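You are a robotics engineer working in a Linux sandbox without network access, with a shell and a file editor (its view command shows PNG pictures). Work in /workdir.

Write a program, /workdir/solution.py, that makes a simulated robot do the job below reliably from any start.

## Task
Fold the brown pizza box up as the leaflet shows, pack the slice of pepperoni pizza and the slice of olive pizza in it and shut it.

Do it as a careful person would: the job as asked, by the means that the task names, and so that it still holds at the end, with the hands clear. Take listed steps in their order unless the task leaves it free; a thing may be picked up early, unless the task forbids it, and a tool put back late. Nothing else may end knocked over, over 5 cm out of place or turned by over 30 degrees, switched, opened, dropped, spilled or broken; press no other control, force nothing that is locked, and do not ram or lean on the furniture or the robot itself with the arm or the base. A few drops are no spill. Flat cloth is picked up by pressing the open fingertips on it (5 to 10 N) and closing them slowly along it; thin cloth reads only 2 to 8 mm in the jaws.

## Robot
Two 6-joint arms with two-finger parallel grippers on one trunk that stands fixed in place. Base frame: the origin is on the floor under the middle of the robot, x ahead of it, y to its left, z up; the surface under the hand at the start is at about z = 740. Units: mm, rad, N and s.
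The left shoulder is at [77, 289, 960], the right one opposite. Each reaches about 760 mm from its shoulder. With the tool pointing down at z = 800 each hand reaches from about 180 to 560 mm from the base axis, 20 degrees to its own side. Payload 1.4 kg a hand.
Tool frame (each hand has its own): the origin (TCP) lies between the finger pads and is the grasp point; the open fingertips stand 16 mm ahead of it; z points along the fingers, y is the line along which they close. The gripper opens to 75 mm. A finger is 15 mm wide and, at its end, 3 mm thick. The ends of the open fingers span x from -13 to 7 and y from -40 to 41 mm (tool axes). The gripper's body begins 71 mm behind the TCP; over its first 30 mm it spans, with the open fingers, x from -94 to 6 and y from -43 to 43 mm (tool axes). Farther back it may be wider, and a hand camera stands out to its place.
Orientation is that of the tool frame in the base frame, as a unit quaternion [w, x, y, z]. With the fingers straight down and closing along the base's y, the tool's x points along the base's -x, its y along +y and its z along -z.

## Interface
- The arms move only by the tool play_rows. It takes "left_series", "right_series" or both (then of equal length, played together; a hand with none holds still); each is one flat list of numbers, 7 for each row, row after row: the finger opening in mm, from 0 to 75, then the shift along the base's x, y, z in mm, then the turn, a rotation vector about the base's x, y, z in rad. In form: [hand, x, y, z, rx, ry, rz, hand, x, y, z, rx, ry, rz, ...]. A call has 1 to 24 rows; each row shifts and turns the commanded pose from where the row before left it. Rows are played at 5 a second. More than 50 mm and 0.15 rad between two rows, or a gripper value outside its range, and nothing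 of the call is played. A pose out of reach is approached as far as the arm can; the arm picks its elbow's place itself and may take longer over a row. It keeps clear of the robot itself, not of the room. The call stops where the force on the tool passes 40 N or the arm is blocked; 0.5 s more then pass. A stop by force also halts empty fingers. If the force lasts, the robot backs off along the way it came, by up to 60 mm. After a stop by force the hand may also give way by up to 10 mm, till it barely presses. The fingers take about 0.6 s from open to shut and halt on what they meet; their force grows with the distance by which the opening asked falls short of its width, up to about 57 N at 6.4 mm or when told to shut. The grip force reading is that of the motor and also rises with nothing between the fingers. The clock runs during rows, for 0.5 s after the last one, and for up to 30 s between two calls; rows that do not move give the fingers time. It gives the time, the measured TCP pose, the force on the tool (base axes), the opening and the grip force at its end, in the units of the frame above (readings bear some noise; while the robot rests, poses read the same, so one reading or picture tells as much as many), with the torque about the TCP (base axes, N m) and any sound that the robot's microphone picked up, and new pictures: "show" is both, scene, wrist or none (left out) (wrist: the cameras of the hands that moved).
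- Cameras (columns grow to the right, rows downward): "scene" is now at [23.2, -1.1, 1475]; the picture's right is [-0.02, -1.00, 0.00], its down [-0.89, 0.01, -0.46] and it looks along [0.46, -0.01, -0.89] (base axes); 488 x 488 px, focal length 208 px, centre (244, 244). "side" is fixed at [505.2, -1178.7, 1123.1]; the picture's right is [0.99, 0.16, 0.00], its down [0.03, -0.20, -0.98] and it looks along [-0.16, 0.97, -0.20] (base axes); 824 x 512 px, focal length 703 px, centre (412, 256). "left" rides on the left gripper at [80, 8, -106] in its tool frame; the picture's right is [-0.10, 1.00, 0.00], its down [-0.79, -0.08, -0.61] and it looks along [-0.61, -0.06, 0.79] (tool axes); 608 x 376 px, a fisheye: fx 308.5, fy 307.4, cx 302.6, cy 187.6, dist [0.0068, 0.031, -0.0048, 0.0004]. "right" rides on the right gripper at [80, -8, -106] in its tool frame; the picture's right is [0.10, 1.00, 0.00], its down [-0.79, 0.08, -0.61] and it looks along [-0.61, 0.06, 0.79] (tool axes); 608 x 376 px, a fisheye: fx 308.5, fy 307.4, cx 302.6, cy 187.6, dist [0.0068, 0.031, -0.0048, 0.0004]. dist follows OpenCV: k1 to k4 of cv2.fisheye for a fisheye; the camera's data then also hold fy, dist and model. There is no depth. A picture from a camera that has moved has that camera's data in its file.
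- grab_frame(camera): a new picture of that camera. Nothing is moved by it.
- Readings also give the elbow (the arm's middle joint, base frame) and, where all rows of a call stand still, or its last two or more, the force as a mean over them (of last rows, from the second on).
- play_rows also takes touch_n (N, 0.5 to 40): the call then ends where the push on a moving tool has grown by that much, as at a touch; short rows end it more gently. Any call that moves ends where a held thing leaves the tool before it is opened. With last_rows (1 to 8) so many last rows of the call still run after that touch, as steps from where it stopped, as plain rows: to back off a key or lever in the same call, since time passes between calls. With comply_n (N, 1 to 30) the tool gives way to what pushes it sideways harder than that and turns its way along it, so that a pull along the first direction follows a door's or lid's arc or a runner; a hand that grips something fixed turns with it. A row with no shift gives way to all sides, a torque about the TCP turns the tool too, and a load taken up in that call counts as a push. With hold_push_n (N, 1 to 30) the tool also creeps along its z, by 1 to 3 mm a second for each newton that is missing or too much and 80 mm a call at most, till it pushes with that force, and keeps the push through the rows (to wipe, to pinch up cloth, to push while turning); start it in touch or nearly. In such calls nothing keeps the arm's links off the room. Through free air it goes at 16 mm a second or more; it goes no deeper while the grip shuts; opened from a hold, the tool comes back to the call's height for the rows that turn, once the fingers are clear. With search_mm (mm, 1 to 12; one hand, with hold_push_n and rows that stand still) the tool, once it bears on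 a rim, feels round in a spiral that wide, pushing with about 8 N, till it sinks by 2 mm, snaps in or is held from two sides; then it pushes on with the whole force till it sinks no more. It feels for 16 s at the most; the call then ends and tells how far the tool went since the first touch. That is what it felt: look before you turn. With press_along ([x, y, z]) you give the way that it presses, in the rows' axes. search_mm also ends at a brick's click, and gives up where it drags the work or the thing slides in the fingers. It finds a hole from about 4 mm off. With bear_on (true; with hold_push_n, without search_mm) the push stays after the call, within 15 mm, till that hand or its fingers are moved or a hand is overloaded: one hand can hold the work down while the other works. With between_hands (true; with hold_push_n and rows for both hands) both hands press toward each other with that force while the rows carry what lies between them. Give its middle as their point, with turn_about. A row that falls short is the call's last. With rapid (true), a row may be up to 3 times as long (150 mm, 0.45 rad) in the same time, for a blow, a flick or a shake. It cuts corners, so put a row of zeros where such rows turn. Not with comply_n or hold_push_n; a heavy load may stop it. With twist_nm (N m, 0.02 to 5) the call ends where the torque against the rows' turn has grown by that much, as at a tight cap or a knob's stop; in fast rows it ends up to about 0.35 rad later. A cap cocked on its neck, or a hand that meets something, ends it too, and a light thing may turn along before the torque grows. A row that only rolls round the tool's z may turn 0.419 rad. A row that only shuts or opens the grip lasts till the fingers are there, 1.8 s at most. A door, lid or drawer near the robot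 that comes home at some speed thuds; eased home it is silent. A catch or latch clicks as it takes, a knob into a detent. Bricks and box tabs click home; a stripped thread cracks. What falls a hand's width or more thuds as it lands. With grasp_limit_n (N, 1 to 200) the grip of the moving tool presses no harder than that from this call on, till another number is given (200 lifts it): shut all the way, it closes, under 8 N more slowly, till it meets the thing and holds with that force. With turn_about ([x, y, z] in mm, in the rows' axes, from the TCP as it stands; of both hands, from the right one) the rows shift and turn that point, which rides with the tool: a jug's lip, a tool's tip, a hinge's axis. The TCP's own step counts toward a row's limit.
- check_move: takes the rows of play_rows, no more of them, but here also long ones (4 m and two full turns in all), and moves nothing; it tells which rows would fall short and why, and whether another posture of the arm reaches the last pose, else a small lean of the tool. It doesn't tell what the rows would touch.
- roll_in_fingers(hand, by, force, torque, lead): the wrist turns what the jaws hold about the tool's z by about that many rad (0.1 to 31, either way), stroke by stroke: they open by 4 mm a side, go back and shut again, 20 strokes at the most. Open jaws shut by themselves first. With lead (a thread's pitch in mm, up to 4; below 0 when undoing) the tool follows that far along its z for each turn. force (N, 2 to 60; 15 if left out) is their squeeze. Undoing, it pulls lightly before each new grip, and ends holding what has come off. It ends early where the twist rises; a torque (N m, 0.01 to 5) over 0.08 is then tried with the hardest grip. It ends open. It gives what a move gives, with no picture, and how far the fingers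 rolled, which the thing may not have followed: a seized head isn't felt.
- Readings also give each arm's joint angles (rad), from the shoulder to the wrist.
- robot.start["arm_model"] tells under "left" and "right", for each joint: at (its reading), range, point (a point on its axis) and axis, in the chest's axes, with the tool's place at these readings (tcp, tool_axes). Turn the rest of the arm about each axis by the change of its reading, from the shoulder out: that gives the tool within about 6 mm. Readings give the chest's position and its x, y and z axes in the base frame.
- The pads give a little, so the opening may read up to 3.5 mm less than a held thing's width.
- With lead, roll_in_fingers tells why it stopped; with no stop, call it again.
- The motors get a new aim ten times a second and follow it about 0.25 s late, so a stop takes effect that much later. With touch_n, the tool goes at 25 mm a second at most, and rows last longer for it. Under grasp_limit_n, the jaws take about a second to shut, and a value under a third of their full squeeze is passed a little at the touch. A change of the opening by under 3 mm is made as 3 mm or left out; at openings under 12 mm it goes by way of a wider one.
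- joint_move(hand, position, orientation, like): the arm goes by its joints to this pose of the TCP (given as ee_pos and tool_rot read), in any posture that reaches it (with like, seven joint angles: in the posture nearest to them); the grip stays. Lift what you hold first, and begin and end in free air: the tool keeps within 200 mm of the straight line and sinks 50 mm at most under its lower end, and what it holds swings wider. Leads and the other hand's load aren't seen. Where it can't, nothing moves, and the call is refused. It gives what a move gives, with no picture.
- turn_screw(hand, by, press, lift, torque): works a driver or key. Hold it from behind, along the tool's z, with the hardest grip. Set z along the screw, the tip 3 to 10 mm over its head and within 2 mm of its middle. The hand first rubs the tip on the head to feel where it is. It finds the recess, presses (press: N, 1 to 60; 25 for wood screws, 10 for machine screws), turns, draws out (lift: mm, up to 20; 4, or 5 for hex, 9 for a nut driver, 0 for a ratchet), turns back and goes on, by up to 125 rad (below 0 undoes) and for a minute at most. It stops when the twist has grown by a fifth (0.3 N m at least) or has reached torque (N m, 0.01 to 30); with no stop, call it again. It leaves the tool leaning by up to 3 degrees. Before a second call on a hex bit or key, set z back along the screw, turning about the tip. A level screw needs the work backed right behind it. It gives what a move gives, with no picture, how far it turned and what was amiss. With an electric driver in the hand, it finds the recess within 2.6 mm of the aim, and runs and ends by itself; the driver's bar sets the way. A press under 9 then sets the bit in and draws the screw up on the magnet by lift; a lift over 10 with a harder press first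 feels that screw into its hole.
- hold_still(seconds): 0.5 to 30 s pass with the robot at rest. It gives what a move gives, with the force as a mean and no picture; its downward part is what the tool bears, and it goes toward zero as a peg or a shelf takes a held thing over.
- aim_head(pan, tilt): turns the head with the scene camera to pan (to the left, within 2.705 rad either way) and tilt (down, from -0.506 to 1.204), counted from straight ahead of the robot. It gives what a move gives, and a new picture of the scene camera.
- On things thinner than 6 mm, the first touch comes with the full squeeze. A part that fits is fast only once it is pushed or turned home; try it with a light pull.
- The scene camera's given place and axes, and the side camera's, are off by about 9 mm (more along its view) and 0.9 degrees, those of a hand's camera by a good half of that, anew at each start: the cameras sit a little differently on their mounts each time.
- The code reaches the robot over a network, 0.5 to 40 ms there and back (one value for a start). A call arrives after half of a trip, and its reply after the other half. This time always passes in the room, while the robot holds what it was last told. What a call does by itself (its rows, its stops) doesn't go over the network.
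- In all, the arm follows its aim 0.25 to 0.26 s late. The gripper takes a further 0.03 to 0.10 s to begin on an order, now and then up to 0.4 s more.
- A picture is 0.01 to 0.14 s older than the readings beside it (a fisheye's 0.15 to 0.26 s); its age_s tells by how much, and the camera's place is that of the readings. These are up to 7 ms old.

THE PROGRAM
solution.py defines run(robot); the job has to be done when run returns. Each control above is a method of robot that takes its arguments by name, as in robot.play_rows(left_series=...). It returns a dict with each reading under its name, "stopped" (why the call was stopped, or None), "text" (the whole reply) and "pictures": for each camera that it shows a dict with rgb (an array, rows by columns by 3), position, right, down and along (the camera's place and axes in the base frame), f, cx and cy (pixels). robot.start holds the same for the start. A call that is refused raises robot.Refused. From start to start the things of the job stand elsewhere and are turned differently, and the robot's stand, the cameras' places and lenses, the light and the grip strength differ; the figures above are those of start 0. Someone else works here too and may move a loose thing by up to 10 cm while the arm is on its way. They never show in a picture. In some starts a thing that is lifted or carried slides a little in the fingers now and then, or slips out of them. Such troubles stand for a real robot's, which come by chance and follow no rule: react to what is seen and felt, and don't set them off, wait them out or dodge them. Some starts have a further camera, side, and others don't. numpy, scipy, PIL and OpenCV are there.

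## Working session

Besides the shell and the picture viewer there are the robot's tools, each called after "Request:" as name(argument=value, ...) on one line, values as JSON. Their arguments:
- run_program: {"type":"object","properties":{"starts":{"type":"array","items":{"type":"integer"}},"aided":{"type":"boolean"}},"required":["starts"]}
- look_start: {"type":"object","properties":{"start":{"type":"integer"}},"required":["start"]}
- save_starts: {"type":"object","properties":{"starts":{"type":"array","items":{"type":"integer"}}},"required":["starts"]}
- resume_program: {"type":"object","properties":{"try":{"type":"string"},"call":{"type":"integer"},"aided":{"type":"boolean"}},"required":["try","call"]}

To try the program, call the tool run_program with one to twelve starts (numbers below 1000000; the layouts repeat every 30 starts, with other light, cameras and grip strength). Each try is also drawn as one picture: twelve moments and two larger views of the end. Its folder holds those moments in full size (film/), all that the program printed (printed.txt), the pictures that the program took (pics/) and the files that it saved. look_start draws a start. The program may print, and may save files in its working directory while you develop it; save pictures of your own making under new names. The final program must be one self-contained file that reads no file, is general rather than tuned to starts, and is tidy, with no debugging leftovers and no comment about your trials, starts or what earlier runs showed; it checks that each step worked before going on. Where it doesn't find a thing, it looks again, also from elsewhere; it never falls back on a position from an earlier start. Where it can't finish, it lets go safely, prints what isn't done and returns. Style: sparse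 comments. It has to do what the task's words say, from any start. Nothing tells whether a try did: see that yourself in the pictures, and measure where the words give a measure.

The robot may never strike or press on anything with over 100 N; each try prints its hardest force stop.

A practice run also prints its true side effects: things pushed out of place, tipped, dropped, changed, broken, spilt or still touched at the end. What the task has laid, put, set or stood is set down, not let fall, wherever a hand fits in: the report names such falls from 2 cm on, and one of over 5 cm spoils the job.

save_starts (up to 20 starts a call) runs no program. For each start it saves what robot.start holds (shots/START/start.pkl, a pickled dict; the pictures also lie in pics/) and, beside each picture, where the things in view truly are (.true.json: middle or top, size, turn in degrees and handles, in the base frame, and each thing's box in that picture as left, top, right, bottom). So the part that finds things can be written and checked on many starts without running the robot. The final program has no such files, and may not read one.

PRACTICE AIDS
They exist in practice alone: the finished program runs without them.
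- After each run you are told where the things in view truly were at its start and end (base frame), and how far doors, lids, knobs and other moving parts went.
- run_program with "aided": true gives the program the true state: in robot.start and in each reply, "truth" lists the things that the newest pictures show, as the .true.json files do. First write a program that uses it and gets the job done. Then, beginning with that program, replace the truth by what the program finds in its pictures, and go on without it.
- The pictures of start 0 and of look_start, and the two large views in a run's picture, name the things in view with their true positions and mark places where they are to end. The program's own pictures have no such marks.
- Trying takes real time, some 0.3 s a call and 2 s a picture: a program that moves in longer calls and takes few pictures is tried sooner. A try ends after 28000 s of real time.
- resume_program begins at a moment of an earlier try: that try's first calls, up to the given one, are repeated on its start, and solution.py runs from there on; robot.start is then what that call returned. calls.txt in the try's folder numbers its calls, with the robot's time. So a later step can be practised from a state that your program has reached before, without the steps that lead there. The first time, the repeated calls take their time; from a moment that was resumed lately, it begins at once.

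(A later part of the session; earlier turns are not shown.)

View /workdir/dev/all1.png

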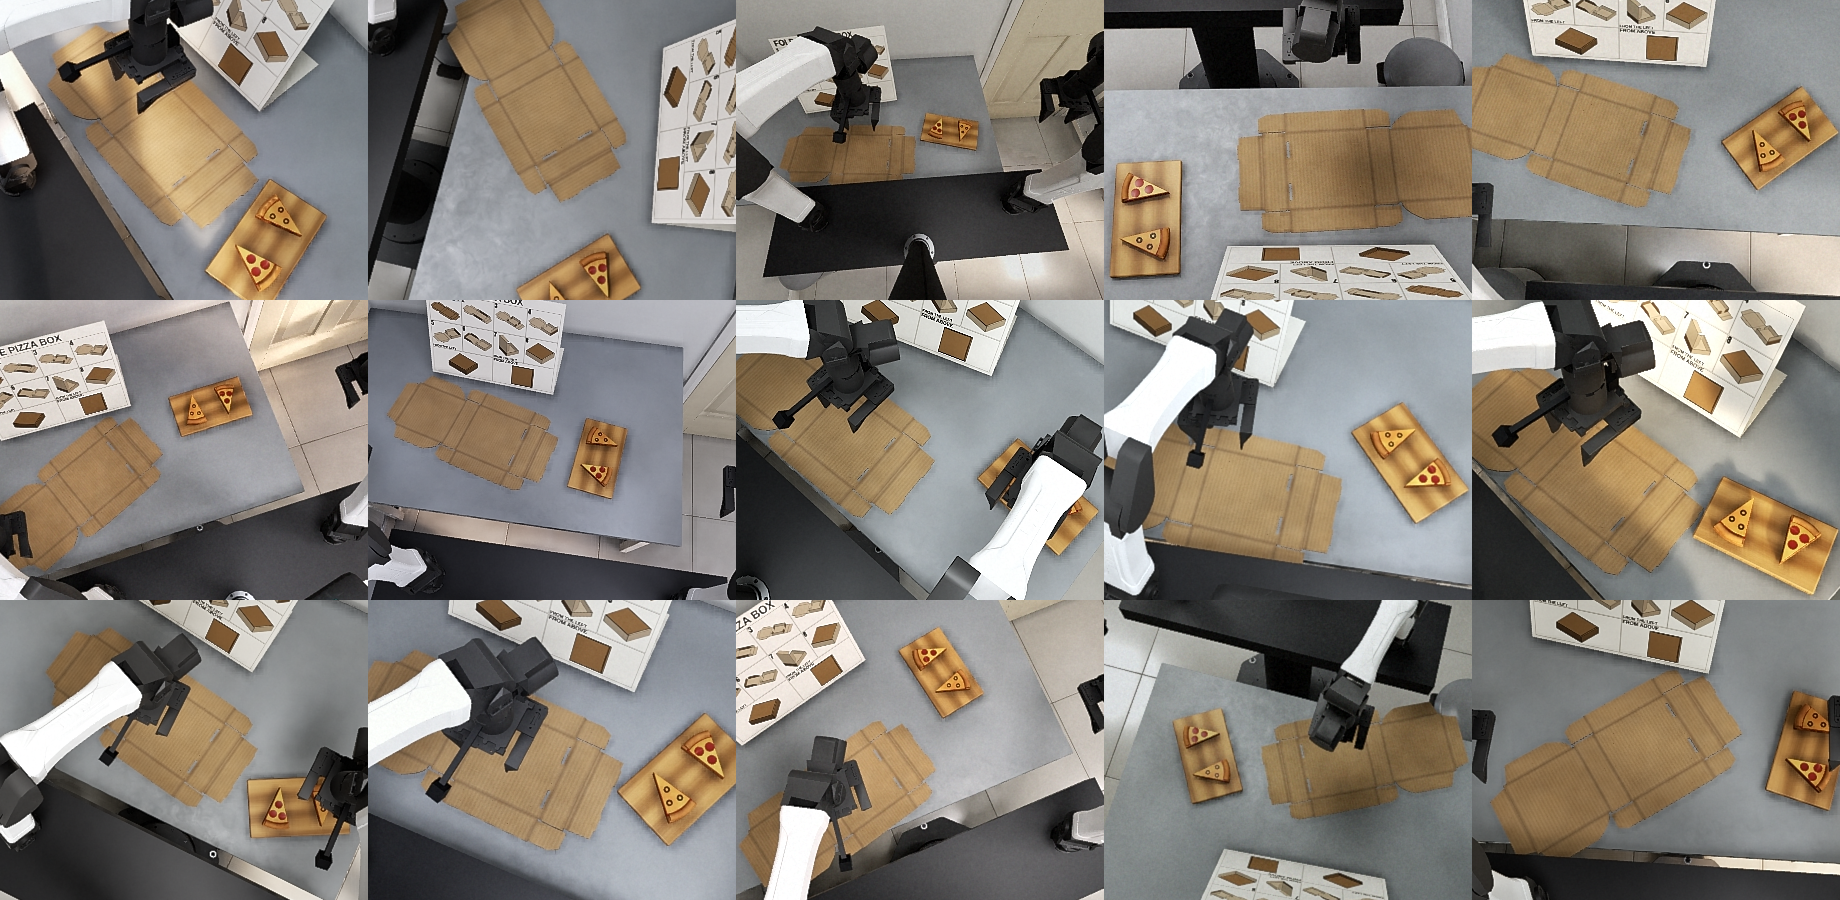

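```bash
cd /workdir && cat > dev/geo.py <<'E'
import json,glob,pickle,numpy as np
from collections import defaultdict
A=defaultdict(lambda: defaultdict(list))
for s in range(30):
    T={}
    for f in glob.glob(f'shots/{s}/pics/*.true.json'):
        for t in json.load(open(f))['things']: T[t['name']]=t
    b=T['brown pizza box']
    try:
        u=np.array(T['brown pizza box lid']['centre'])-np.array(T['brown pizza box inner wall']['centre'])
    except KeyError: continue
    y=np.arctan2(u[1],u[0])-np.pi/2
    R=np.array([[np.cos(y),-np.sin(y),0],[np.sin(y),np.cos(y),0],[0,0,1]])
    c=np.array(b['centre'])
    for n,t in T.items():
        if 'box' in n and 'leaf' not in n:
            for k in('centre','pivot','top'):
                if k in t: A[n][k].append(R.T@(np.array(t[k])-c))
            if 'axis' in t: A[n]['axis'].append(R.T@np.array(t['axis']))
            if 'handles' in t: A[n]['h'].append(R.T@(np.array(t['handles'][0])-c))
            if 'shut_open' in t: A[n]['so'].append(t['shut_open'])
        elif 'leaf' in n: print(s,t)
for n in A:
    print(n,{k:np.round(np.mean(v,0),1).tolist() for k,v in A[n].items()},len(list(A[n].values())[0]))
E
python3 dev/geo.py
cat > dev/ortho.py <<'E'
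import json,glob,pickle,numpy as np,cv2,sys
acc=[]
for s in [16,19,21,29,18,5,2,20]:
    T={}
    for f in glob.glob(f'shots/{s}/pics/*.true.json'):
        for t in json.load(open(f))['things']: T[t['name']]=t
    b=T['brown pizza box']; y=np.radians(b['yaw']); c=np.array(b['centre'])
    d=pickle.load(open(f'shots/{s}/start.pkl','rb'));p=d['pictures']['scene']
    X,Y=np.meshgrid(np.arange(-160,160,.7),np.arange(380,-230,-.7))
    P=np.stack([c[0]+X*np.cos(y)-Y*np.sin(y),c[1]+X*np.sin(y)+Y*np.cos(y),X*0+743],-1)-p['position']
    u=P@p['right']/(P@p['along'])*p['f']+p['cx'];v=P@p['down']/(P@p['along'])*p['f']+p['cy']
    acc.append(cv2.remap(p['rgb'],u.astype('f4'),v.astype('f4'),cv2.INTER_CUBIC))
cv2.imwrite('dev/o.png',np.hstack(acc[:4])[...,::-1])
E
python3 dev/ortho.py
```

```text
8 {'name': 'pizza box leaflet', 'centre': [651.0, 271.0, 873.0], 'size': [420.0, 193.0, 265.0], 'yaw': -94.0, 'tilt': 0, 'foot_top_z': [740.0, 1005.0], 'box': [128, 190, 476, 407]}
brown pizza box {'centre': [0.0, 0.0, 0.0]} 24
brown pizza box inside {'top': [0.0, 1.8, 2.0]} 24
brown pizza box front wall {'centre': [-0.1, -115.7, 0.0], 'pivot': [-0.1, -91.4, 0.0], 'axis': [-1.0, -0.0, 0.0], 'so': [90.0, 0.0]} 23
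brown pizza box right side {'centre': [110.7, -0.1, 0.0], 'pivot': [86.4, 0.0, 0.0], 'axis': [0.0, -1.0, 0.0], 'so': [90.0, 0.0]} 22
brown pizza box left side {'centre': [-110.6, 0.1, 0.0], 'pivot': [-86.6, 0.0, 0.0], 'axis': [-0.0, 1.0, 0.0], 'so': [90.0, 0.0]} 24
brown pizza box wall top {'centre': [-0.1, -143.2, 0.0], 'pivot': [-0.2, -139.6, 0.0], 'axis': [-1.0, -0.0, 0.0], 'so': [90.0, 0.0]} 24
brown pizza box inner wall {'centre': [-0.0, -170.1, 0.0], 'pivot': [0.0, -146.4, 0.0], 'axis': [-1.0, -0.0, 0.0], 'h': [0.0, -185.7, 0.0], 'so': [90.0, 0.0]} 24
brown pizza box back wall {'centre': [0.0, 115.8, 0.0], 'pivot': [0.0, 91.6, 0.0], 'axis': [1.0, 0.0, 0.0], 'so': [90.0, 0.0]} 24
brown pizza box right front ear {'centre': [110.4, -117.4, 0.0], 'pivot': [111.3, -88.2, 0.0], 'axis': [-1.0, -0.0, 0.0], 'h': [106.3, -140.1, 0.0], 'so': [90.0, 0.0]} 22
brown pizza box left front ear {'centre': [-110.5, -117.4, 0.0], 'pivot': [-111.2, -88.3, 0.0], 'axis': [-1.0, -0.0, 0.0], 'h': [-100.8, -140.2, 0.0], 'so': [90.0, 0.0]} 23
brown pizza box right back ear {'centre': [110.4, 115.1, 0.0], 'pivot': [111.3, 88.1, 0.0], 'axis': [1.0, -0.0, 0.0], 'h': [106.2, 135.7, 0.0], 'so': [90.0, 0.0]} 23
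brown pizza box left back ear {'centre': [-110.4, 115.2, 0.0], 'pivot': [-111.2, 88.4, 0.0], 'axis': [1.0, 0.0, 0.0], 'h': [-100.8, 135.7, 0.0], 'so': [90.0, 0.0]} 24
brown pizza box lid {'centre': [-0.0, 226.3, 0.0], 'pivot': [-0.0, 139.6, 0.0], 'axis': [1.0, 0.0, 0.0], 'so': [90.0, 0.0]} 24
brown pizza box left lid wing {'centre': [-100.8, 229.5, 0.0], 'pivot': [-82.0, 226.5, 0.0], 'axis': [0.0, 1.0, 0.0], 'h': [-113.9, 240.4, 0.0], 'so': [90.0, 0.0]} 15
brown pizza box lid flap {'centre': [0.5, 332.2, 0.0], 'pivot': [-0.0, 312.6, 0.0], 'axis': [1.0, 0.0, 0.0], 'h': [0.0, 344.5, 0.0], 'so': [90.0, 0.0]} 2
brown pizza box right lid wing {'centre': [100.6, 229.6, 0.0], 'pivot': [82.0, 226.3, 0.0], 'axis': [-0.0, -1.0, 0.0], 'h': [113.8, 240.8, 0.0], 'so': [90.0, 0.0]} 3
```

View /workdir/dev/o.png

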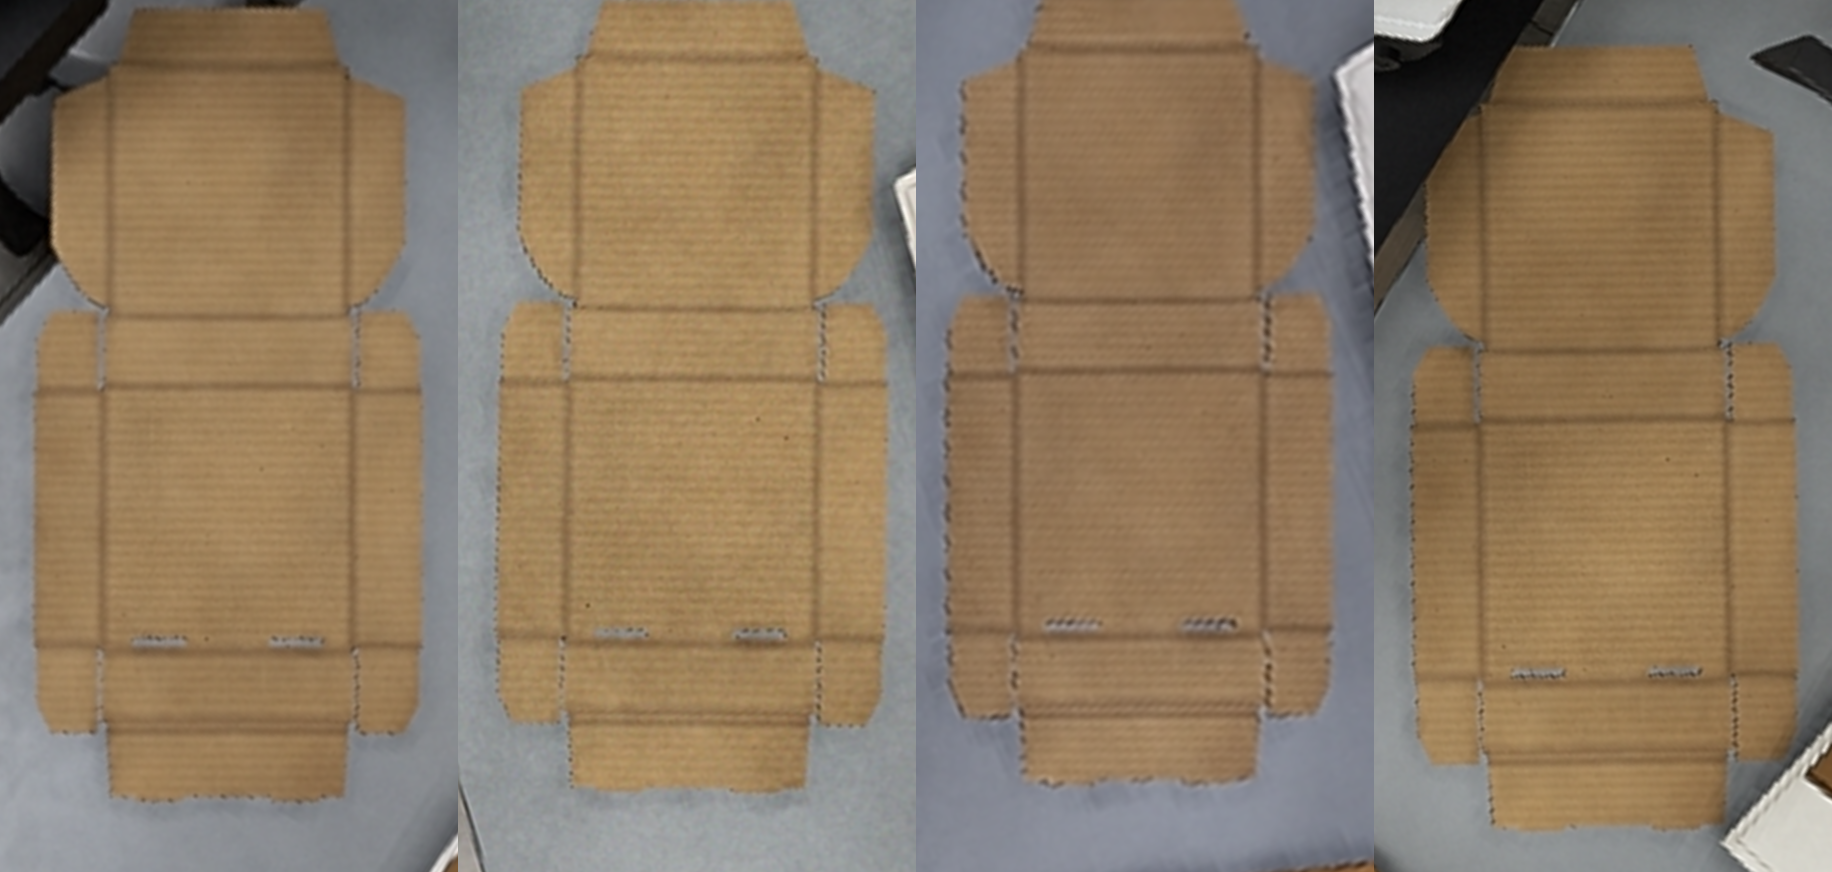

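```bash
cd /workdir && cat > solution.py <<'E'
import numpy as np, os, time
from scipy.spatial.transform import Rotation as Rot
def show(r,tag):
    print(tag, r['clock'], r['stopped'], r['left_ee_pos'], r['left_tool_rot'], r['left_force'], r['left_width'])
def run(robot):
    print(os.getcwd(), os.listdir('.'))
    print([m for m in dir(robot) if not m.startswith('_')])
    r=robot.start; show(r,'start')
    print(r.get('truth'))
    p=np.array(r['left_ee_pos'])
    d=np.array([440,271,1060])-p
    n=8
    r=robot.play_rows(left_series=[75,*(d/n),0,-0.62/n,0]*n+[75,0,0,0,0,0,0]*2,show='both'); show(r,'a')
    print(r['text']); print(r.keys())
    r=robot.play_rows(left_series=[75,0,0,0,0,0,0]*2); show(r,'b')
    r=robot.play_rows(left_series=[75,20,25,-10,0,0,0]*4+[75,0,0,0,0,0,0]*2,show='wrist'); show(r,'c')
    r=robot.play_rows(left_series=[75,0,-25,0,0,0,0]*8+[75,0,0,0,0,0,0]*2,show='wrist'); show(r,'d')
    r=robot.play_rows(left_series=[75,20,0,10,0,-.03,0]*4+[75,0,0,0,0,0,0]*2,show='wrist'); show(r,'e')
    r=robot.play_rows(left_series=[75,0,25,0,0,0,0]*8+[75,0,0,0,0,0,0]*2,show='wrist'); show(r,'f')
    r=robot.grab_frame(camera='side'); print(r.keys(), r['text'])
    r=robot.check_move(left_series=[75,500,0,0,0,0,0]); print(r)
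E
```

```text
(no output)
```

Request:
run_program(starts=[8], aided=true)

```text
start 8: the program ran to its end; ended at 12 s after 8 calls; force stops 0; side effects: none; picture: runs/003_start8/film.png
truly, at the start (base frame, mm): brown pizza box middle [273.0, 264.0, 741.0], turned 13.0 degrees; slice of pepperoni pizza middle [411.0, -168.0, 761.0], turned -115.0 degrees; brown pizza box inside top [272.0, 266.0, 743.0], turned 13.0 degrees; slice of olive pizza middle [438.0, -64.0, 761.0], turned 67.0 degrees; brown pizza box right side middle [381.0, 288.0, 741.0], turned to 0.0 degrees (shut 90.0, open 0.0); brown pizza box right back ear middle [355.0, 401.0, 741.0], turned to 0.0 degrees (shut 90.0, open 0.0); brown pizza box back wall middle [247.0, 377.0, 741.0], turned to -0.0 degrees (shut 90.0, open 0.0); brown pizza box right front ear middle [406.0, 174.0, 741.0], turned to -0.0 degrees (shut 90.0, open 0.0); brown pizza box front wall middle [298.0, 151.0, 741.0], turned to -0.0 degrees (shut 90.0, open 0.0); brown pizza box wall top middle [304.0, 124.0, 741.0], turned to -0.0 degrees (shut 90.0, open 0.0); brown pizza box left side middle [165.0, 240.0, 741.0], turned to 0.0 degrees (shut 90.0, open 0.0); brown pizza box right lid wing middle [321.0, 510.0, 741.0], turned to 0.0 degrees (shut 90.0, open 0.0); brown pizza box inner wall middle [310.0, 98.0, 741.0], turned to 0.0 degrees (shut 90.0, open 0.0); brown pizza box left back ear middle [140.0, 352.0, 741.0], turned to 0.0 degrees (shut 90.0, open 0.0); brown pizza box lid middle [223.0, 485.0, 741.0], turned to 0.0 degrees (shut 90.0, open 0.0); pizza box leaflet middle [651.0, 271.0, 873.0], turned -94.0 degrees
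truly, at the end (base frame, mm): brown pizza box middle [273.0, 264.0, 741.0], turned 13.0 degrees; slice of pepperoni pizza middle [411.0, -168.0, 761.0], turned -115.0 degrees; brown pizza box inside top [272.0, 266.0, 743.0], turned 13.0 degrees; slice of olive pizza middle [438.0, -64.0, 761.0], turned 67.0 degrees; pizza box leaflet middle [651.0, 271.0, 873.0], turned -94.0 degrees; wooden serving board middle [425.0, -116.0, 746.0], turned -15.0 degrees; brown pizza box right side middle [381.0, 288.0, 741.0], turned to 0.0 degrees (shut 90.0, open 0.0); brown pizza box right back ear middle [355.0, 401.0, 741.0], turned to 0.0 degrees (shut 90.0, open 0.0); brown pizza box right front ear middle [406.0, 174.0, 741.0], turned to -0.0 degrees (shut 90.0, open 0.0)
truly, parts that move: brown pizza box right side turns from 90 (shut) to 0 (open) degrees: 0 at the start, 0 to 0 on the way, 0 at the end; brown pizza box right back ear turns from 90 (shut) to 0 (open) degrees: 0 at the start, 0 to 0 on the way, 0 at the end; brown pizza box back wall turns from 90 (shut) to 0 (open) degrees: -0 at the start, -0 to -0 on the way, -0 at the end; brown pizza box right front ear turns from 90 (shut) to 0 (open) degrees: -0 at the start, -0 to -0 on the way, -0 at the end; brown pizza box front wall turns from 90 (shut) to 0 (open) degrees: -0 at the start, -0 to -0 on the way, -0 at the end; brown pizza box wall top turns from 90 (shut) to 0 (open) degrees: -0 at the start, -0 to -0 on the way, -0 at the end; brown pizza box left side turns from 90 (shut) to 0 (open) degrees: 0 at the start, 0 to 0 on the way, 0 at the end; brown pizza box right lid wing turns from 90 (shut) to 0 (open) degrees: 0 at the start, 0 to 0 on the way, 0 at the end
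allow a turn about the tool's z of", 'chest position', 'chest axes', 'truth', 'pictures'])
b 3.5 None [436.0, 272.7, 1046.4] [0.276, 0.009, 0.961, -0.006] [0.0, 0.8, -0.9] 75.0
c 5.2 None [511.6, 373.8, 1016.6] [0.291, 0.0, 0.957, -0.002] [-0.8, -0.2, -1.1] 75.0
d 7.7 None [518.5, 170.0, 1021.1] [0.306, 0.012, 0.952, -0.011] [-3.1, 1.6, -1.0] 75.0
e 9.5 None [599.2, 167.4, 1068.4] [0.367, 0.006, 0.93, -0.012] [-2.8, 1.0, -1.4] 75.0
f 12.0 None [598.5, 372.6, 1063.8] [0.365, 0.002, 0.931, 0.002] [-1.9, -0.3, -0.4] 75.0
dict_keys(['stopped', 'text', 'taken', 'truth', 'pictures']) taken
{'stopped': None, 'text': "left hand would fall short: row 1 (row 1: the arm can't take that pose from this posture; short by 483.0 mm and 0.0 rad; no clear posture reaches the last pose from here)", 'left hand would fall short': "row 1 (row 1: the arm can't take that pose from this posture; short by 483.0 mm and 0.0 rad; no clear posture reaches the last pose from here)", 'truth': [{'name': 'brown pizza box', 'centre': [273.0, 264.0, 741.0], 'size': [173.0, 183.0, 3.0], 'yaw': 13.0, 'tilt': 0, 'foot_top_z': [740.0, 743.0]}, {'name': 'slice of pepperoni pizza', 'centre': [411.0, -168.0, 761.0], 'size': [65.0, 99.0, 18.0], 'yaw': -115.0, 'tilt': 0, 'foot_top_z': [752.0, 770.0]}, {'name': 'brown pizza box inside', 'top': [272.0, 266.0, 743.0], 'size': [146.0, 146.0], 'yaw': 13.0}, {'name': 'slice of olive pizza', 'centre': [438.0, -64.0, 761.0], 'size': [65.0, 99.0, 18.0], 'yaw': 67.0, 'tilt': 0, 'foot_top_z': [752.0, 770.0]}, {'name': 'pizza box leaflet', 'centre': [651.0, 271.0, 873.0], 'size': [420.0, 193.0, 265.0], 'yaw': -94.0, 'tilt': 0, 'foot_top_z': [740.0, 1005.0]}, {'name': 'wooden serving board', 'centre': [425.0, -116.0, 746.0], 'size': [140.0, 240.0, 12.0], 'yaw': -15.0, 'tilt': 0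, 'foot_top_z': [740.0, 752.0]}, {'name': 'brown pizza box right side', 'centre': [381.0, 288.0, 741.0], 'moves': 'turns', 'axis': [0.22, -0.98, 0.0], 'pivot': [357.0, 283.0, 741.0], 'now': 0.0, 'shut_open': [90.0, 0.0]}, {'name': 'brown pizza box right back ear', 'centre': [355.0, 401.0, 741.0], 'handles': [[347.0, 420.0, 741.0]], 'moves': 'turns', 'axis': [0.98, 0.22, 0.0], 'pivot': [362.0, 374.0, 741.0], 'now': 0.0, 'shut_open': [90.0, 0.0]}, {'name': 'brown pizza box right front ear', 'centre': [406.0, 174.0, 741.0], 'handles': [[407.0, 150.0, 741.0]], 'moves': 'turns', 'axis': [-0.98, -0.22, 0.0], 'pivot': [400.0, 202.0, 741.0], 'now': -0.0, 'shut_open': [90.0, 0.0]}], 'pictures': {}}
```

```bash
cd /workdir && ls -R runs/003_start8 && cut -c1-600 runs/003_start8/printed.txt | head -40; cat runs/003_start8/calls.txt | cut -c1-200; cat > dev/mont.py <<'E'
import sys,cv2,numpy as np
out,cols,sc=sys.argv[1],int(sys.argv[2]),float(sys.argv[3])
ims=[]
for f in sys.argv[4:]:
    rot=f.endswith('@'); f=f.rstrip('@')
    crop=None
    if ':' in f: f,c=f.split(':'); crop=[int(x) for x in c.split(',')]
    im=cv2.imread(f)
    if crop: im=im[crop[1]:crop[3],crop[0]:crop[2]]
    if rot: im=im[::-1,::-1].copy()
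    im=cv2.resize(im,None,fx=sc,fy=sc,interpolation=cv2.INTER_CUBIC if sc>1 else cv2.INTER_AREA)
    cv2.putText(im,f.split('/')[-1][:-4],(3,14),0,.5,(0,0,255),1)
    ims.append(im)
h=max(i.shape[0] for i in ims);w=max(i.shape[1] for i in ims)
W=np.zeros((h*((len(ims)+cols-1)//cols),w*cols,3),'u1')
for k,i in enumerate(ims): W[k//cols*h:k//cols*h+i.shape[0],k%cols*w:k%cols*w+i.shape[1]]=i
cv2.imwrite(out,W)
E
python3 dev/mont.py dev/m.png 2 1.5 $(ls runs/003_start8/pics/*left.png | sed 's/$/@/' | tail -5 | head -4)
```

```text
runs/003_start8:
calls.txt
film
film.png
pics
printed.txt
solution.py

runs/003_start8/film:
00_0s.png
01_0s.png
02_3s.png
03_3s.png
04_3s.png
05_3s.png
06_8s.png
07_8s.png
08_8s.png
09_8s.png
10_12s.png
11_12s.png

runs/003_start8/pics:
000_left.json
000_left.png
000_right.json
000_right.png
000_scene.json
000_scene.png
000_side.json
000_side.png
001_left.json
001_left.png
001_scene.json
001_scene.png
003_left.json
003_left.png
004_left.json
004_left.png
006_left.json
006_left.png
007_left.json
007_left.png
008_side.json
008_side.png
/workdir/runs/003_start8 ['.link', 'solution.py', 'printed.txt', 'pics']
['Refused', 'start']
start 0.0 None [354.3, 304.8, 949.4] [-0.004, 0.005, 1.0, -0.006] [0.4, 0.1, -0.3] 75.0
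[{'name': 'brown pizza box', 'centre': [273.0, 264.0, 741.0], 'size': [173.0, 183.0, 3.0], 'yaw': 13.0, 'tilt': 0, 'foot_top_z': [740.0, 743.0]}, {'name': 'slice of pepperoni pizza', 'centre': [411.0, -168.0, 761.0], 'size': [65.0, 99.0, 18.0], 'yaw': -115.0, 'tilt': 0, 'foot_top_z': [752.0, 770.0]}, {'name': 'brown pizza box inside', 'top': [272.0, 266.0, 743.0], 'size': [146.0, 146.0], 'yaw': 13.0}, {'name': 'slice of olive pizza', 'centre': [438.0, -64.0, 761.0], 'size': [65.0, 99.0, 18.0], 'yaw': 67.0, 'tilt': 0, 'foot_top_z': [752.0, 770.0]}, {'name': 'brown pizza box right side', 'centre
a 2.6 None [435.9, 272.6, 1046.3] [0.276, 0.01, 0.961, -0.007] [0.8, 0.6, 0.0] 75.0
clock: 2.6
left_ee_pos: [435.9, 272.6, 1046.3]
left_tool_rot: [0.276, 0.01, 0.961, -0.007]
left_force: [0.8, 0.6, 0.0]
left_mean force: [0.09, 0.25, -0.24]
left_wrist_torque: [0.01, 0.06, -0.02]
left_width: 75.0
left_grip_force: 0.0
left_joint angles: [0.077, 0.073, 0.0, 1.539, 0.97, 1.593, 0.049]
left_elbow: [98.9, 296.9, 1223.1]
right_ee_pos: [386.6, -428.1, 939.7]
right_tool_rot: [-0.008, 0.006, 1.0, -0.002]
right_force: [0.4, 0.9, -0.3]
right_mean force: [-0.11, 0.06, -0.08]
right_wrist_torque: [0.03, -0.01, -0.04]
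right_width: 75.0
right_grip_force: 0.0
right_joint angles: [-0.33, 0.487, 0.0, 1.379, 1.288, 1.581, -0.318]
right_elbow: [196.0, -347.1, 1192.9]
left joints allow a turn about the tool's z of: [2.094, -2.094]
chest position: [-0.1, -0.0, 960.0]
chest axes: [[1.0, 0.0, 0.0], [0.0, 1.0, 0.0], [0.0, 0.0, 1.0]]
dict_keys(['stopped', 'text', 'clock', 'left_ee_pos', 'left_tool_rot', 'left_force', 'left_mean force', 'left_wrist_torque', 'left_width', 'left_grip_force', 'left_joint angles', 'left_elbow', 'right_ee_pos', 'right_tool_rot', 'right_force', 'right_mean force', 'right_wrist_torque', 'right_width', 'right_grip_force', 'right_joint angles', 'right_elbow', "left joints allow a turn about the tool's z of", 'chest position', 'chest axes', 'truth', 'pictures'])
b 3.5 None [436.0, 272.7, 1046.4] [0.276, 0.009, 0.961, -0.006] [0.0, 0.8, -0.9] 75.0
c 5.2 None [511.6, 373.8, 1016.6] [0.291, 0.0, 0.957, -0.002] [-0.8, -0.2, -1.1] 75.0
d 7.7 None [518.5, 170.0, 1021.1] [0.306, 0.012, 0.952, -0.011] [-3.1, 1.6, -1.0] 75.0
e 9.5 None [599.2, 167.4, 1068.4] [0.367, 0.006, 0.93, -0.012] [-2.8, 1.0, -1.4] 75.0
f 12.0 None [598.5, 372.6, 1063.8] [0.365, 0.002, 0.931, 0.002] [-1.9, -0.3, -0.4] 75.0
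dict_keys(['stopped', 'text', 'taken', 'truth', 'pictures']) taken
{'stopped': None, 'text': "left hand would fall short: row 1 (row 1: the arm can't take that pose from this posture; short by 483.0 mm and 0.0 rad; no clear posture reaches the last pose from here)", 'left hand would fall short': "row 1 (row 1: the arm can't take that pose from this posture; short by 483.0 mm and 0.0 rad; no clear posture reaches the last pose from here)", 'truth': [{'name': 'brown pizza box', 'centre': [273.0, 264.0, 741.0], 'size': [173.0, 183.0, 3.0], 'yaw': 13.0, 'tilt': 0, 'foot_top_z': [740.0, 743.0]}, {'name': 'slice of pepperoni pizza', 'centre': [411.0, -168.0, 761.0]
1 2.6 s play_rows
2 3.5 s play_rows
3 5.2 s play_rows
4 7.7 s play_rows
5 9.5 s play_rows
6 12.0 s play_rows
7 12.0 s grab_frame
8 12.0 s check_move
```

View /workdir/dev/m.png

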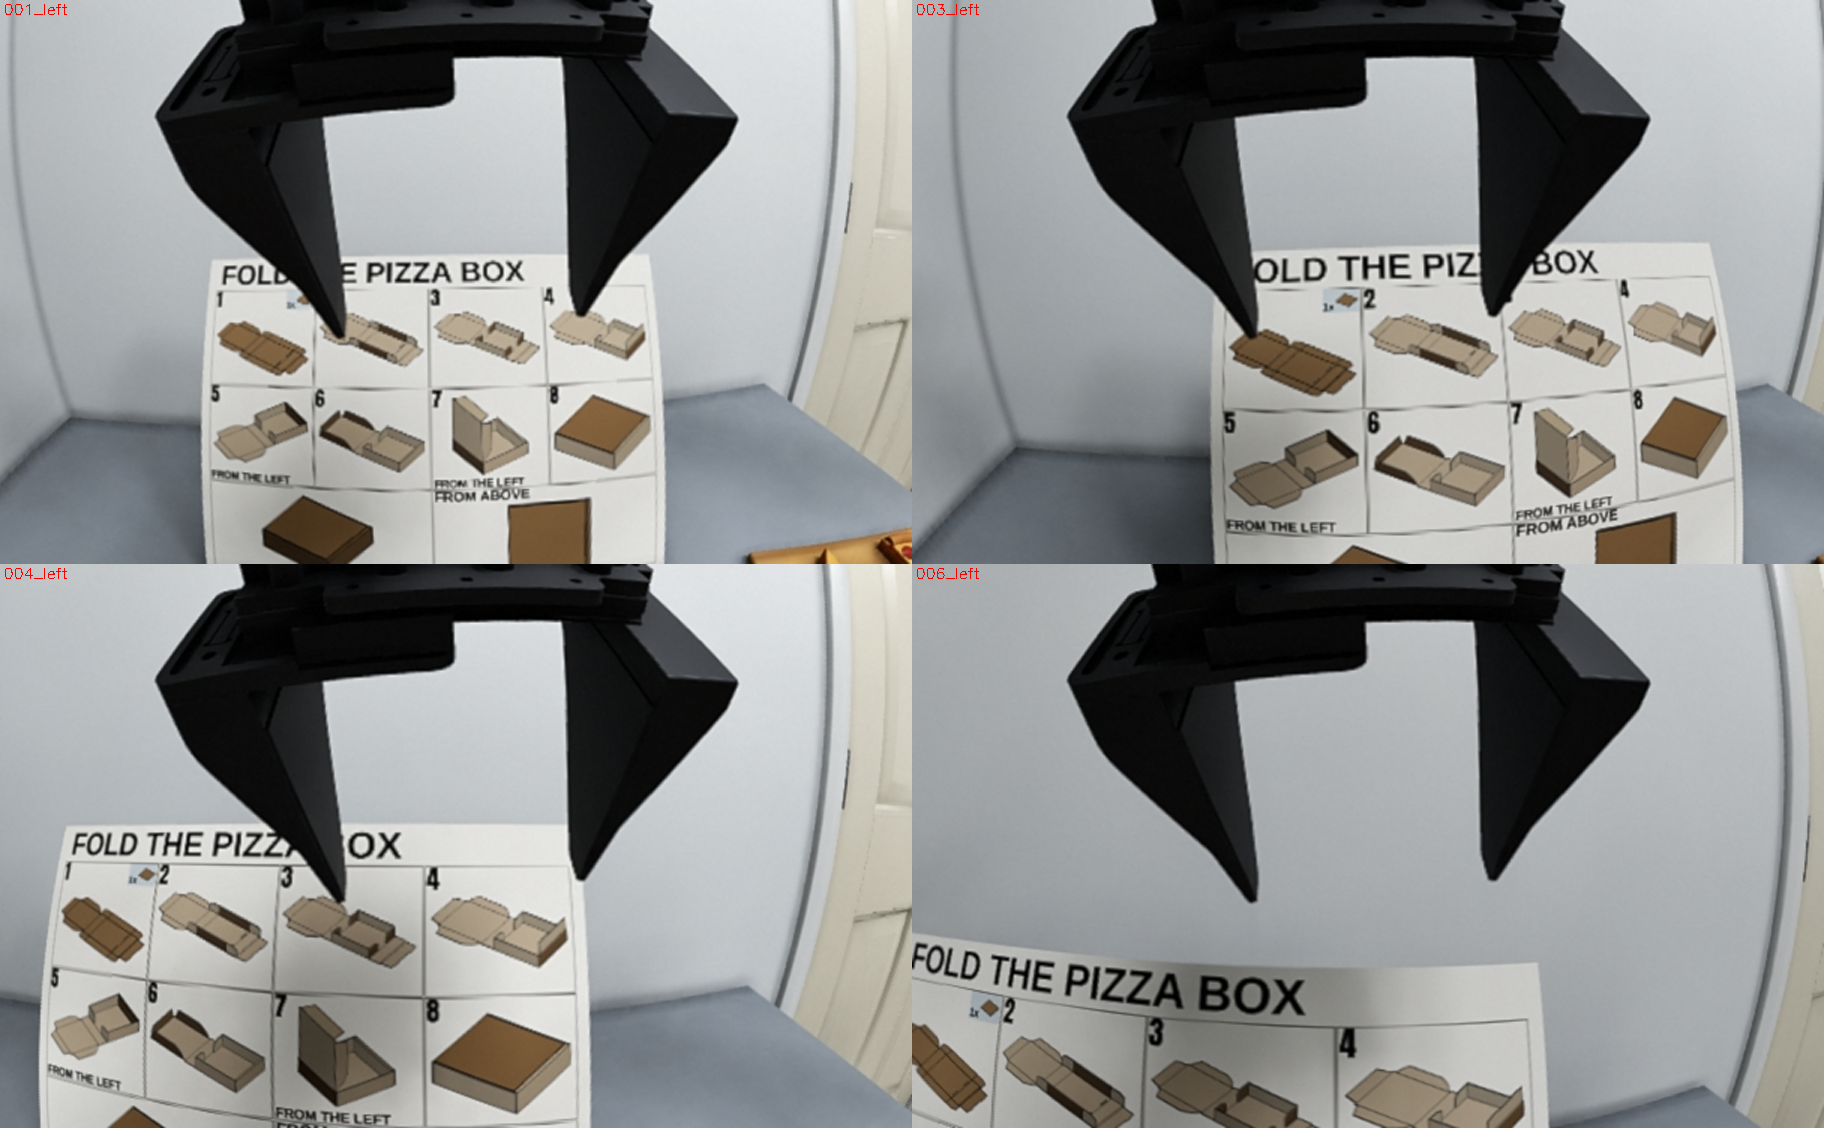

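```bash
cd /workdir
cat > dev/kin.py <<'E'
import numpy as np
from scipy.spatial.transform import Rotation as Rot
J=[0,1,3,4,5,6]
def rot(axis,a):
    x,y,z=axis;K=np.array([[0,-z,y],[z,0,-x],[-y,x,0.]])
    return np.eye(3)+np.sin(a)*K+(1-np.cos(a))*K@K
def qmat(q): return Rot.from_quat([q[1],q[2],q[3],q[0]]).as_matrix()
def rv(R): return Rot.from_matrix(R).as_rotvec()
def ex(v): return Rot.from_rotvec(v).as_matrix()
DOWN=np.diag([-1.,1,-1])
def Rz(a): return rot((0,0,1),a)
class Kin:
    def __init__(s,start,h):
        m=start['arm_model'][h]; c=np.array(start['chest position'])
        s.at=np.array(m['at'])[J]; s.rng=np.array(m['range'])[J]
        s.pt=np.array(m['point'])[J]+c; a=np.array(m['axis'])[J]; s.ax=a/np.linalg.norm(a,axis=1)[:,None]
        s.tcp=np.array(m['tcp'])+c; s.R=Rot.from_matrix(np.array(m['tool_axes']).T).as_matrix()
    def fk(s,q,full=False):
        R=np.eye(3);t=np.zeros(3);P=[];A=[]
        for i in range(6):
            P.append(R@s.pt[i]+t);A.append(R@s.ax[i])
            r=rot(s.ax[i],q[i]-s.at[i]); t=t+R@(s.pt[i]-r@s.pt[i]); R=R@r
        p=R@s.tcp+t
        if full:
            P=np.array(P);A=np.array(A)
            return p,R@s.R,np.vstack([np.cross(A,p-P).T,A.T]),P
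        return p,R@s.R
    def ik(s,p,R,q0,n=40):
        q=np.array(q0,float);W=np.array([1,1,1,200,200,200.])
        for i in range(n):
            a,B,Jm,_=s.fk(q,True)
            e=np.r_[p-a,rv(R@B.T)]*W
            if np.abs(e).max()<.02: break
            Jm=Jm*W[:,None]
            d=np.linalg.solve(Jm.T@Jm+25*np.eye(6),Jm.T@e)
            q=np.clip(q+d*min(1,.4/np.abs(d).max()),s.rng[:,0],s.rng[:,1])
        return q,np.linalg.norm(e)
E
cat > solution.py <<'E'
import numpy as np, os, time, sys, pickle
sys.path.insert(0,'/workdir/dev')
from kin import *
def run(robot):
    r=robot.start; t0=time.time()
    H=('left','right')
    K={h:Kin(r,h) for h in H}
    C={h:(np.array(r[h+'_ee_pos']),qmat(r[h+'_tool_rot'])) for h in H}
    log=[(None,dict(C),r)]
    b=[t for t in r['truth'] if t['name']=='brown pizza box'][0]; c=np.array(b['centre'])
    def go(h,p,R,w=75,show=None,n=None):
        p0,R0=C[h]; d=p-p0; v=rv(R@R0.T)
        n=n or int(max(1,np.ceil(np.linalg.norm(d)/30),np.ceil(np.linalg.norm(v)/.13)))
        kw={h+'_series':[float(x) for x in [w,*(d/n),*(v/n)]]*n}
        if show: kw['show']=show
        r=robot.play_rows(**kw); C[h]=(p,R)
        log.append((h,dict(C),r))
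        if r['stopped']: print(r['stopped'])
        return r
    rng=np.random.default_rng(0)
    go('right',np.array([300,-420,1000.]),DOWN)
    for h in H:
        k=0
        while k<14:
            yaw=rng.uniform(-1.3,1.3)+(0 if h=='left' else .9)
            R=ex(np.r_[rng.uniform(-.4,.4,2),0])@Rz(yaw)@DOWN
            p=c+np.r_[rng.uniform(-70,40),rng.uniform(-120,150 if h=='left' else -20),rng.uniform(70,200)]
            q,e=K[h].ik(p,R,K[h].at)
            if e>.1 or min((q-K[h].rng[:,0]).min(),(K[h].rng[:,1]-q).min())<.15: continue
            if np.linalg.norm(rv(R@C[h][1].T))>1.8: continue
            k+=1; w=[75,40,0][k%3]
            go(h,p,R,w); go(h,p,R,w,'wrist')
            if k%5==0:
                for a in range(3):
                    for sgn,m in((1,6),(-1,6)):
                        for i in range(m): go(h,C[h][0]+np.eye(3)[a]*sgn*5,R,w)
        go(h,np.array([300,480 if h=='left' else -300,1000.]),DOWN)
        print(time.time()-t0,log[-1][2]['clock'],len(log))
    pickle.dump(log,open('log.pkl','wb'))
E
```

```text
(no output)
```

Request:
run_program(starts=[25,26], aided=true)

```text
start 25: the program ran to its end; ended at 195 s after 203 calls; force stops 0; side effects: none; picture: runs/004_start25/film.png
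truly, at the start (base frame, mm): brown pizza box middle [401.0, 110.0, 741.0], turned -9.0 degrees; slice of pepperoni pizza middle [339.0, -191.0, 761.0], turned 108.0 degrees; brown pizza box inside top [401.0, 112.0, 743.0], turned -9.0 degrees; slice of olive pizza middle [390.0, -285.0, 761.0], turned -70.0 degrees; wooden serving board middle [365.0, -238.0, 746.0], turned -152.0 degrees; brown pizza box left side middle [292.0, 128.0, 741.0], turned to 0.0 degrees (shut 90.0, open 0.0); brown pizza box back wall middle [420.0, 224.0, 741.0], turned to -0.0 degrees (shut 90.0, open 0.0); brown pizza box left back ear middle [311.0, 242.0, 741.0], turned to 0.0 degrees (shut 90.0, open 0.0); brown pizza box inner wall middle [373.0, -58.0, 741.0], turned to 0.0 degrees (shut 90.0, open 0.0); brown pizza box right side middle [510.0, 92.0, 741.0], turned to 0.0 degrees (shut 90.0, open 0.0); brown pizza box front wall middle [382.0, -4.0, 741.0], turned to -0.0 degrees (shut 90.0, open 0.0); brown pizza box right back ear middle [529.0, 206.0, 741.0], turned to 0.0 degrees (shut 90.0, open 0.0); brown pizza box left front ear middle [273.0, 12.0, 741.0], turned to -0.0 degrees (shut 90.0, open 0.0); brown pizza box lid middle [438.0, 333.0, 741.0], turned to 0.0 degrees (shut 90.0, open 0.0); brown pizza box left lid wing middle [339.0, 353.0, 741.0], turned to 0.0 degrees (shut 90.0, open 0.0); brown pizza box wall top middle [377.0, -31.0, 741.0], turned to -0.0 degrees (shut 90.0, open 0.0)
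truly, at the end (base frame, mm): brown pizza box middle [401.0, 110.0, 741.0], turned -9.0 degrees; slice of pepperoni pizza middle [339.0, -191.0, 761.0], turned 108.0 degrees; brown pizza box inside top [401.0, 112.0, 743.0], turned -9.0 degrees; slice of olive pizza middle [390.0, -285.0, 761.0], turned -70.0 degrees; wooden serving board middle [365.0, -238.0, 746.0], turned -152.0 degrees; brown pizza box left lid wing middle [339.0, 353.0, 741.0], turned to 0.0 degrees (shut 90.0, open 0.0); brown pizza box lid flap middle [455.0, 438.0, 741.0], turned to 0.0 degrees (shut 90.0, open 0.0); brown pizza box lid middle [438.0, 333.0, 741.0], turned to 0.0 degrees (shut 90.0, open 0.0); brown pizza box left back ear middle [311.0, 242.0, 741.0], turned to 0.0 degrees (shut 90.0, open 0.0); brown pizza box inner wall middle [373.0, -58.0, 741.0], turned to 0.0 degrees (shut 90.0, open 0.0); brown pizza box back wall middle [420.0, 224.0, 741.0], turned to -0.0 degrees (shut 90.0, open 0.0); brown pizza box right lid wing middle [538.0, 320.0, 741.0], turned to 0.0 degrees (shut 90.0, open 0.0); brown pizza box wall top middle [377.0, -31.0, 741.0], turned to -0.0 degrees (shut 90.0, open 0.0); brown pizza box front wall middle [382.0, -4.0, 741.0], turned to -0.0 degrees (shut 90.0, open 0.0); brown pizza box left front ear middle [273.0, 12.0, 741.0], turned to -0.0 degrees (shut 90.0, open 0.0); brown pizza box left side middle [292.0, 128.0, 741.0], turned to 0.0 degrees (shut 90.0, open 0.0)
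truly, parts that move: brown pizza box left side turns from 90 (shut) to 0 (open) degrees: 0 at the start, 0 to 0 on the way, 0 at the end; brown pizza box back wall turns from 90 (shut) to 0 (open) degrees: -0 at the start, -0 to -0 on the way, -0 at the end; brown pizza box left back ear turns from 90 (shut) to 0 (open) degrees: 0 at the start, 0 to 0 on the way, 0 at the end; brown pizza box inner wall turns from 90 (shut) to 0 (open) degrees: 0 at the start, 0 to 0 on the way, 0 at the end; brown pizza box right side turns from 90 (shut) to 0 (open) degrees: 0 at the start, 0 to 0 on the way, 0 at the end; brown pizza box front wall turns from 90 (shut) to 0 (open) degrees: -0 at the start, -0 to -0 on the way, -0 at the end; brown pizza box right back ear turns from 90 (shut) to 0 (open) degrees: 0 at the start, 0 to 0 on the way, 0 at the end; brown pizza box left front ear turns from 90 (shut) to 0 (open) degrees: -0 at the start, -0 to -0 on the way, -0 at the end
56.56256079673767 95.8 103
114.86747217178345 194.5 204

start 26: the program ran to its end; ended at 195 s after 203 calls; force stops 0; side effects: none; picture: runs/004_start26/film.png
truly, at the start (base frame, mm): brown pizza box middle [371.0, 133.0, 741.0], turned -3.0 degrees; slice of pepperoni pizza middle [511.0, -207.0, 761.0], turned -36.0 degrees; brown pizza box inside top [372.0, 135.0, 743.0], turned -3.0 degrees; slice of olive pizza middle [414.0, -161.0, 761.0], turned 146.0 degrees; brown pizza box left side middle [261.0, 139.0, 741.0], turned to 0.0 degrees (shut 90.0, open 0.0); brown pizza box left back ear middle [266.0, 254.0, 741.0], turned to 0.0 degrees (shut 90.0, open 0.0); brown pizza box left front ear middle [256.0, 21.0, 741.0], turned to -0.0 degrees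 (shut 90.0, open 0.0); brown pizza box back wall middle [377.0, 249.0, 741.0], turned to -0.0 degrees (shut 90.0, open 0.0); brown pizza box front wall middle [366.0, 18.0, 741.0], turned to -0.0 degrees (shut 90.0, open 0.0); brown pizza box wall top middle [365.0, -10.0, 741.0], turned to -0.0 degrees (shut 90.0, open 0.0); brown pizza box right side middle [482.0, 128.0, 741.0], turned to 0.0 degrees (shut 90.0, open 0.0); brown pizza box inner wall middle [364.0, -36.0, 741.0], turned to 0.0 degrees (shut 90.0, open 0.0); brown pizza box right back ear middle [487.0, 243.0, 741.0], turned to 0.0 degrees (shut 90.0, open 0.0); brown pizza box right front ear middle [476.0, 11.0, 741.0], turned to -0.0 degrees (shut 90.0, open 0.0); brown pizza box left lid wing middle [281.0, 367.0, 741.0], turned to 0.0 degrees (shut 90.0, open 0.0); brown pizza box lid middle [382.0, 359.0, 741.0], turned to 0.0 degrees (shut 90.0, open 0.0)
truly, at the end (base frame, mm): brown pizza box middle [371.0, 133.0, 741.0], turned -3.0 degrees; slice of pepperoni pizza middle [511.0, -207.0, 761.0], turned -36.0 degrees; brown pizza box inside top [372.0, 135.0, 743.0], turned -3.0 degrees; slice of olive pizza middle [414.0, -161.0, 761.0], turned 146.0 degrees; brown pizza box lid flap middle [387.0, 465.0, 741.0], turned to 0.0 degrees (shut 90.0, open 0.0); brown pizza box left lid wing middle [281.0, 367.0, 741.0], turned to 0.0 degrees (shut 90.0, open 0.0); brown pizza box lid middle [382.0, 359.0, 741.0], turned to 0.0 degrees (shut 90.0, open 0.0); wooden serving board middle [462.0, -184.0, 746.0], turned 64.0 degrees; brown pizza box right lid wing middle [483.0, 358.0, 741.0], turned to 0.0 degrees (shut 90.0, open 0.0); brown pizza box left back ear middle [266.0, 254.0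, 741.0], turned to 0.0 degrees (shut 90.0, open 0.0); brown pizza box back wall middle [377.0, 249.0, 741.0], turned to -0.0 degrees (shut 90.0, open 0.0); brown pizza box inner wall middle [364.0, -36.0, 741.0], turned to 0.0 degrees (shut 90.0, open 0.0); brown pizza box wall top middle [365.0, -10.0, 741.0], turned to -0.0 degrees (shut 90.0, open 0.0); brown pizza box right back ear middle [487.0, 243.0, 741.0], turned to 0.0 degrees (shut 90.0, open 0.0); brown pizza box left front ear middle [256.0, 21.0, 741.0], turned to -0.0 degrees (shut 90.0, open 0.0); brown pizza box front wall middle [366.0, 18.0, 741.0], turned to -0.0 degrees (shut 90.0, open 0.0)
truly, parts that move: brown pizza box left side turns from 90 (shut) to 0 (open) degrees: 0 at the start, 0 to 0 on the way, 0 at the end; brown pizza box left back ear turns from 90 (shut) to 0 (open) degrees: 0 at the start, 0 to 0 on the way, 0 at the end; brown pizza box left front ear turns from 90 (shut) to 0 (open) degrees: -0 at the start, -0 to -0 on the way, -0 at the end; brown pizza box back wall turns from 90 (shut) to 0 (open) degrees: -0 at the start, -0 to -0 on the way, -0 at the end; brown pizza box front wall turns from 90 (shut) to 0 (open) degrees: -0 at the start, -0 to -0 on the way, -0 at the end; brown pizza box wall top turns from 90 (shut) to 0 (open) degrees: -0 at the start, -0 to -0 on the way, -0 at the end; brown pizza box right side turns from 90 (shut) to 0 (open) degrees: 0 at the start, 0 to 0 on the way, 0 at the end; brown pizza box inner wall turns from 90 (shut) to 0 (open) degrees: 0 at the start, 0 to 0 on the way, 0 at the end
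55.34684467315674 95.1 103
111.90586423873901 194.6 204
```

```bash
cd /workdir; cat runs/*start2[56]/printed.txt
```

```text
56.56256079673767 95.8 103
114.86747217178345 194.5 204
55.34684467315674 95.1 103
111.90586423873901 194.6 204
```

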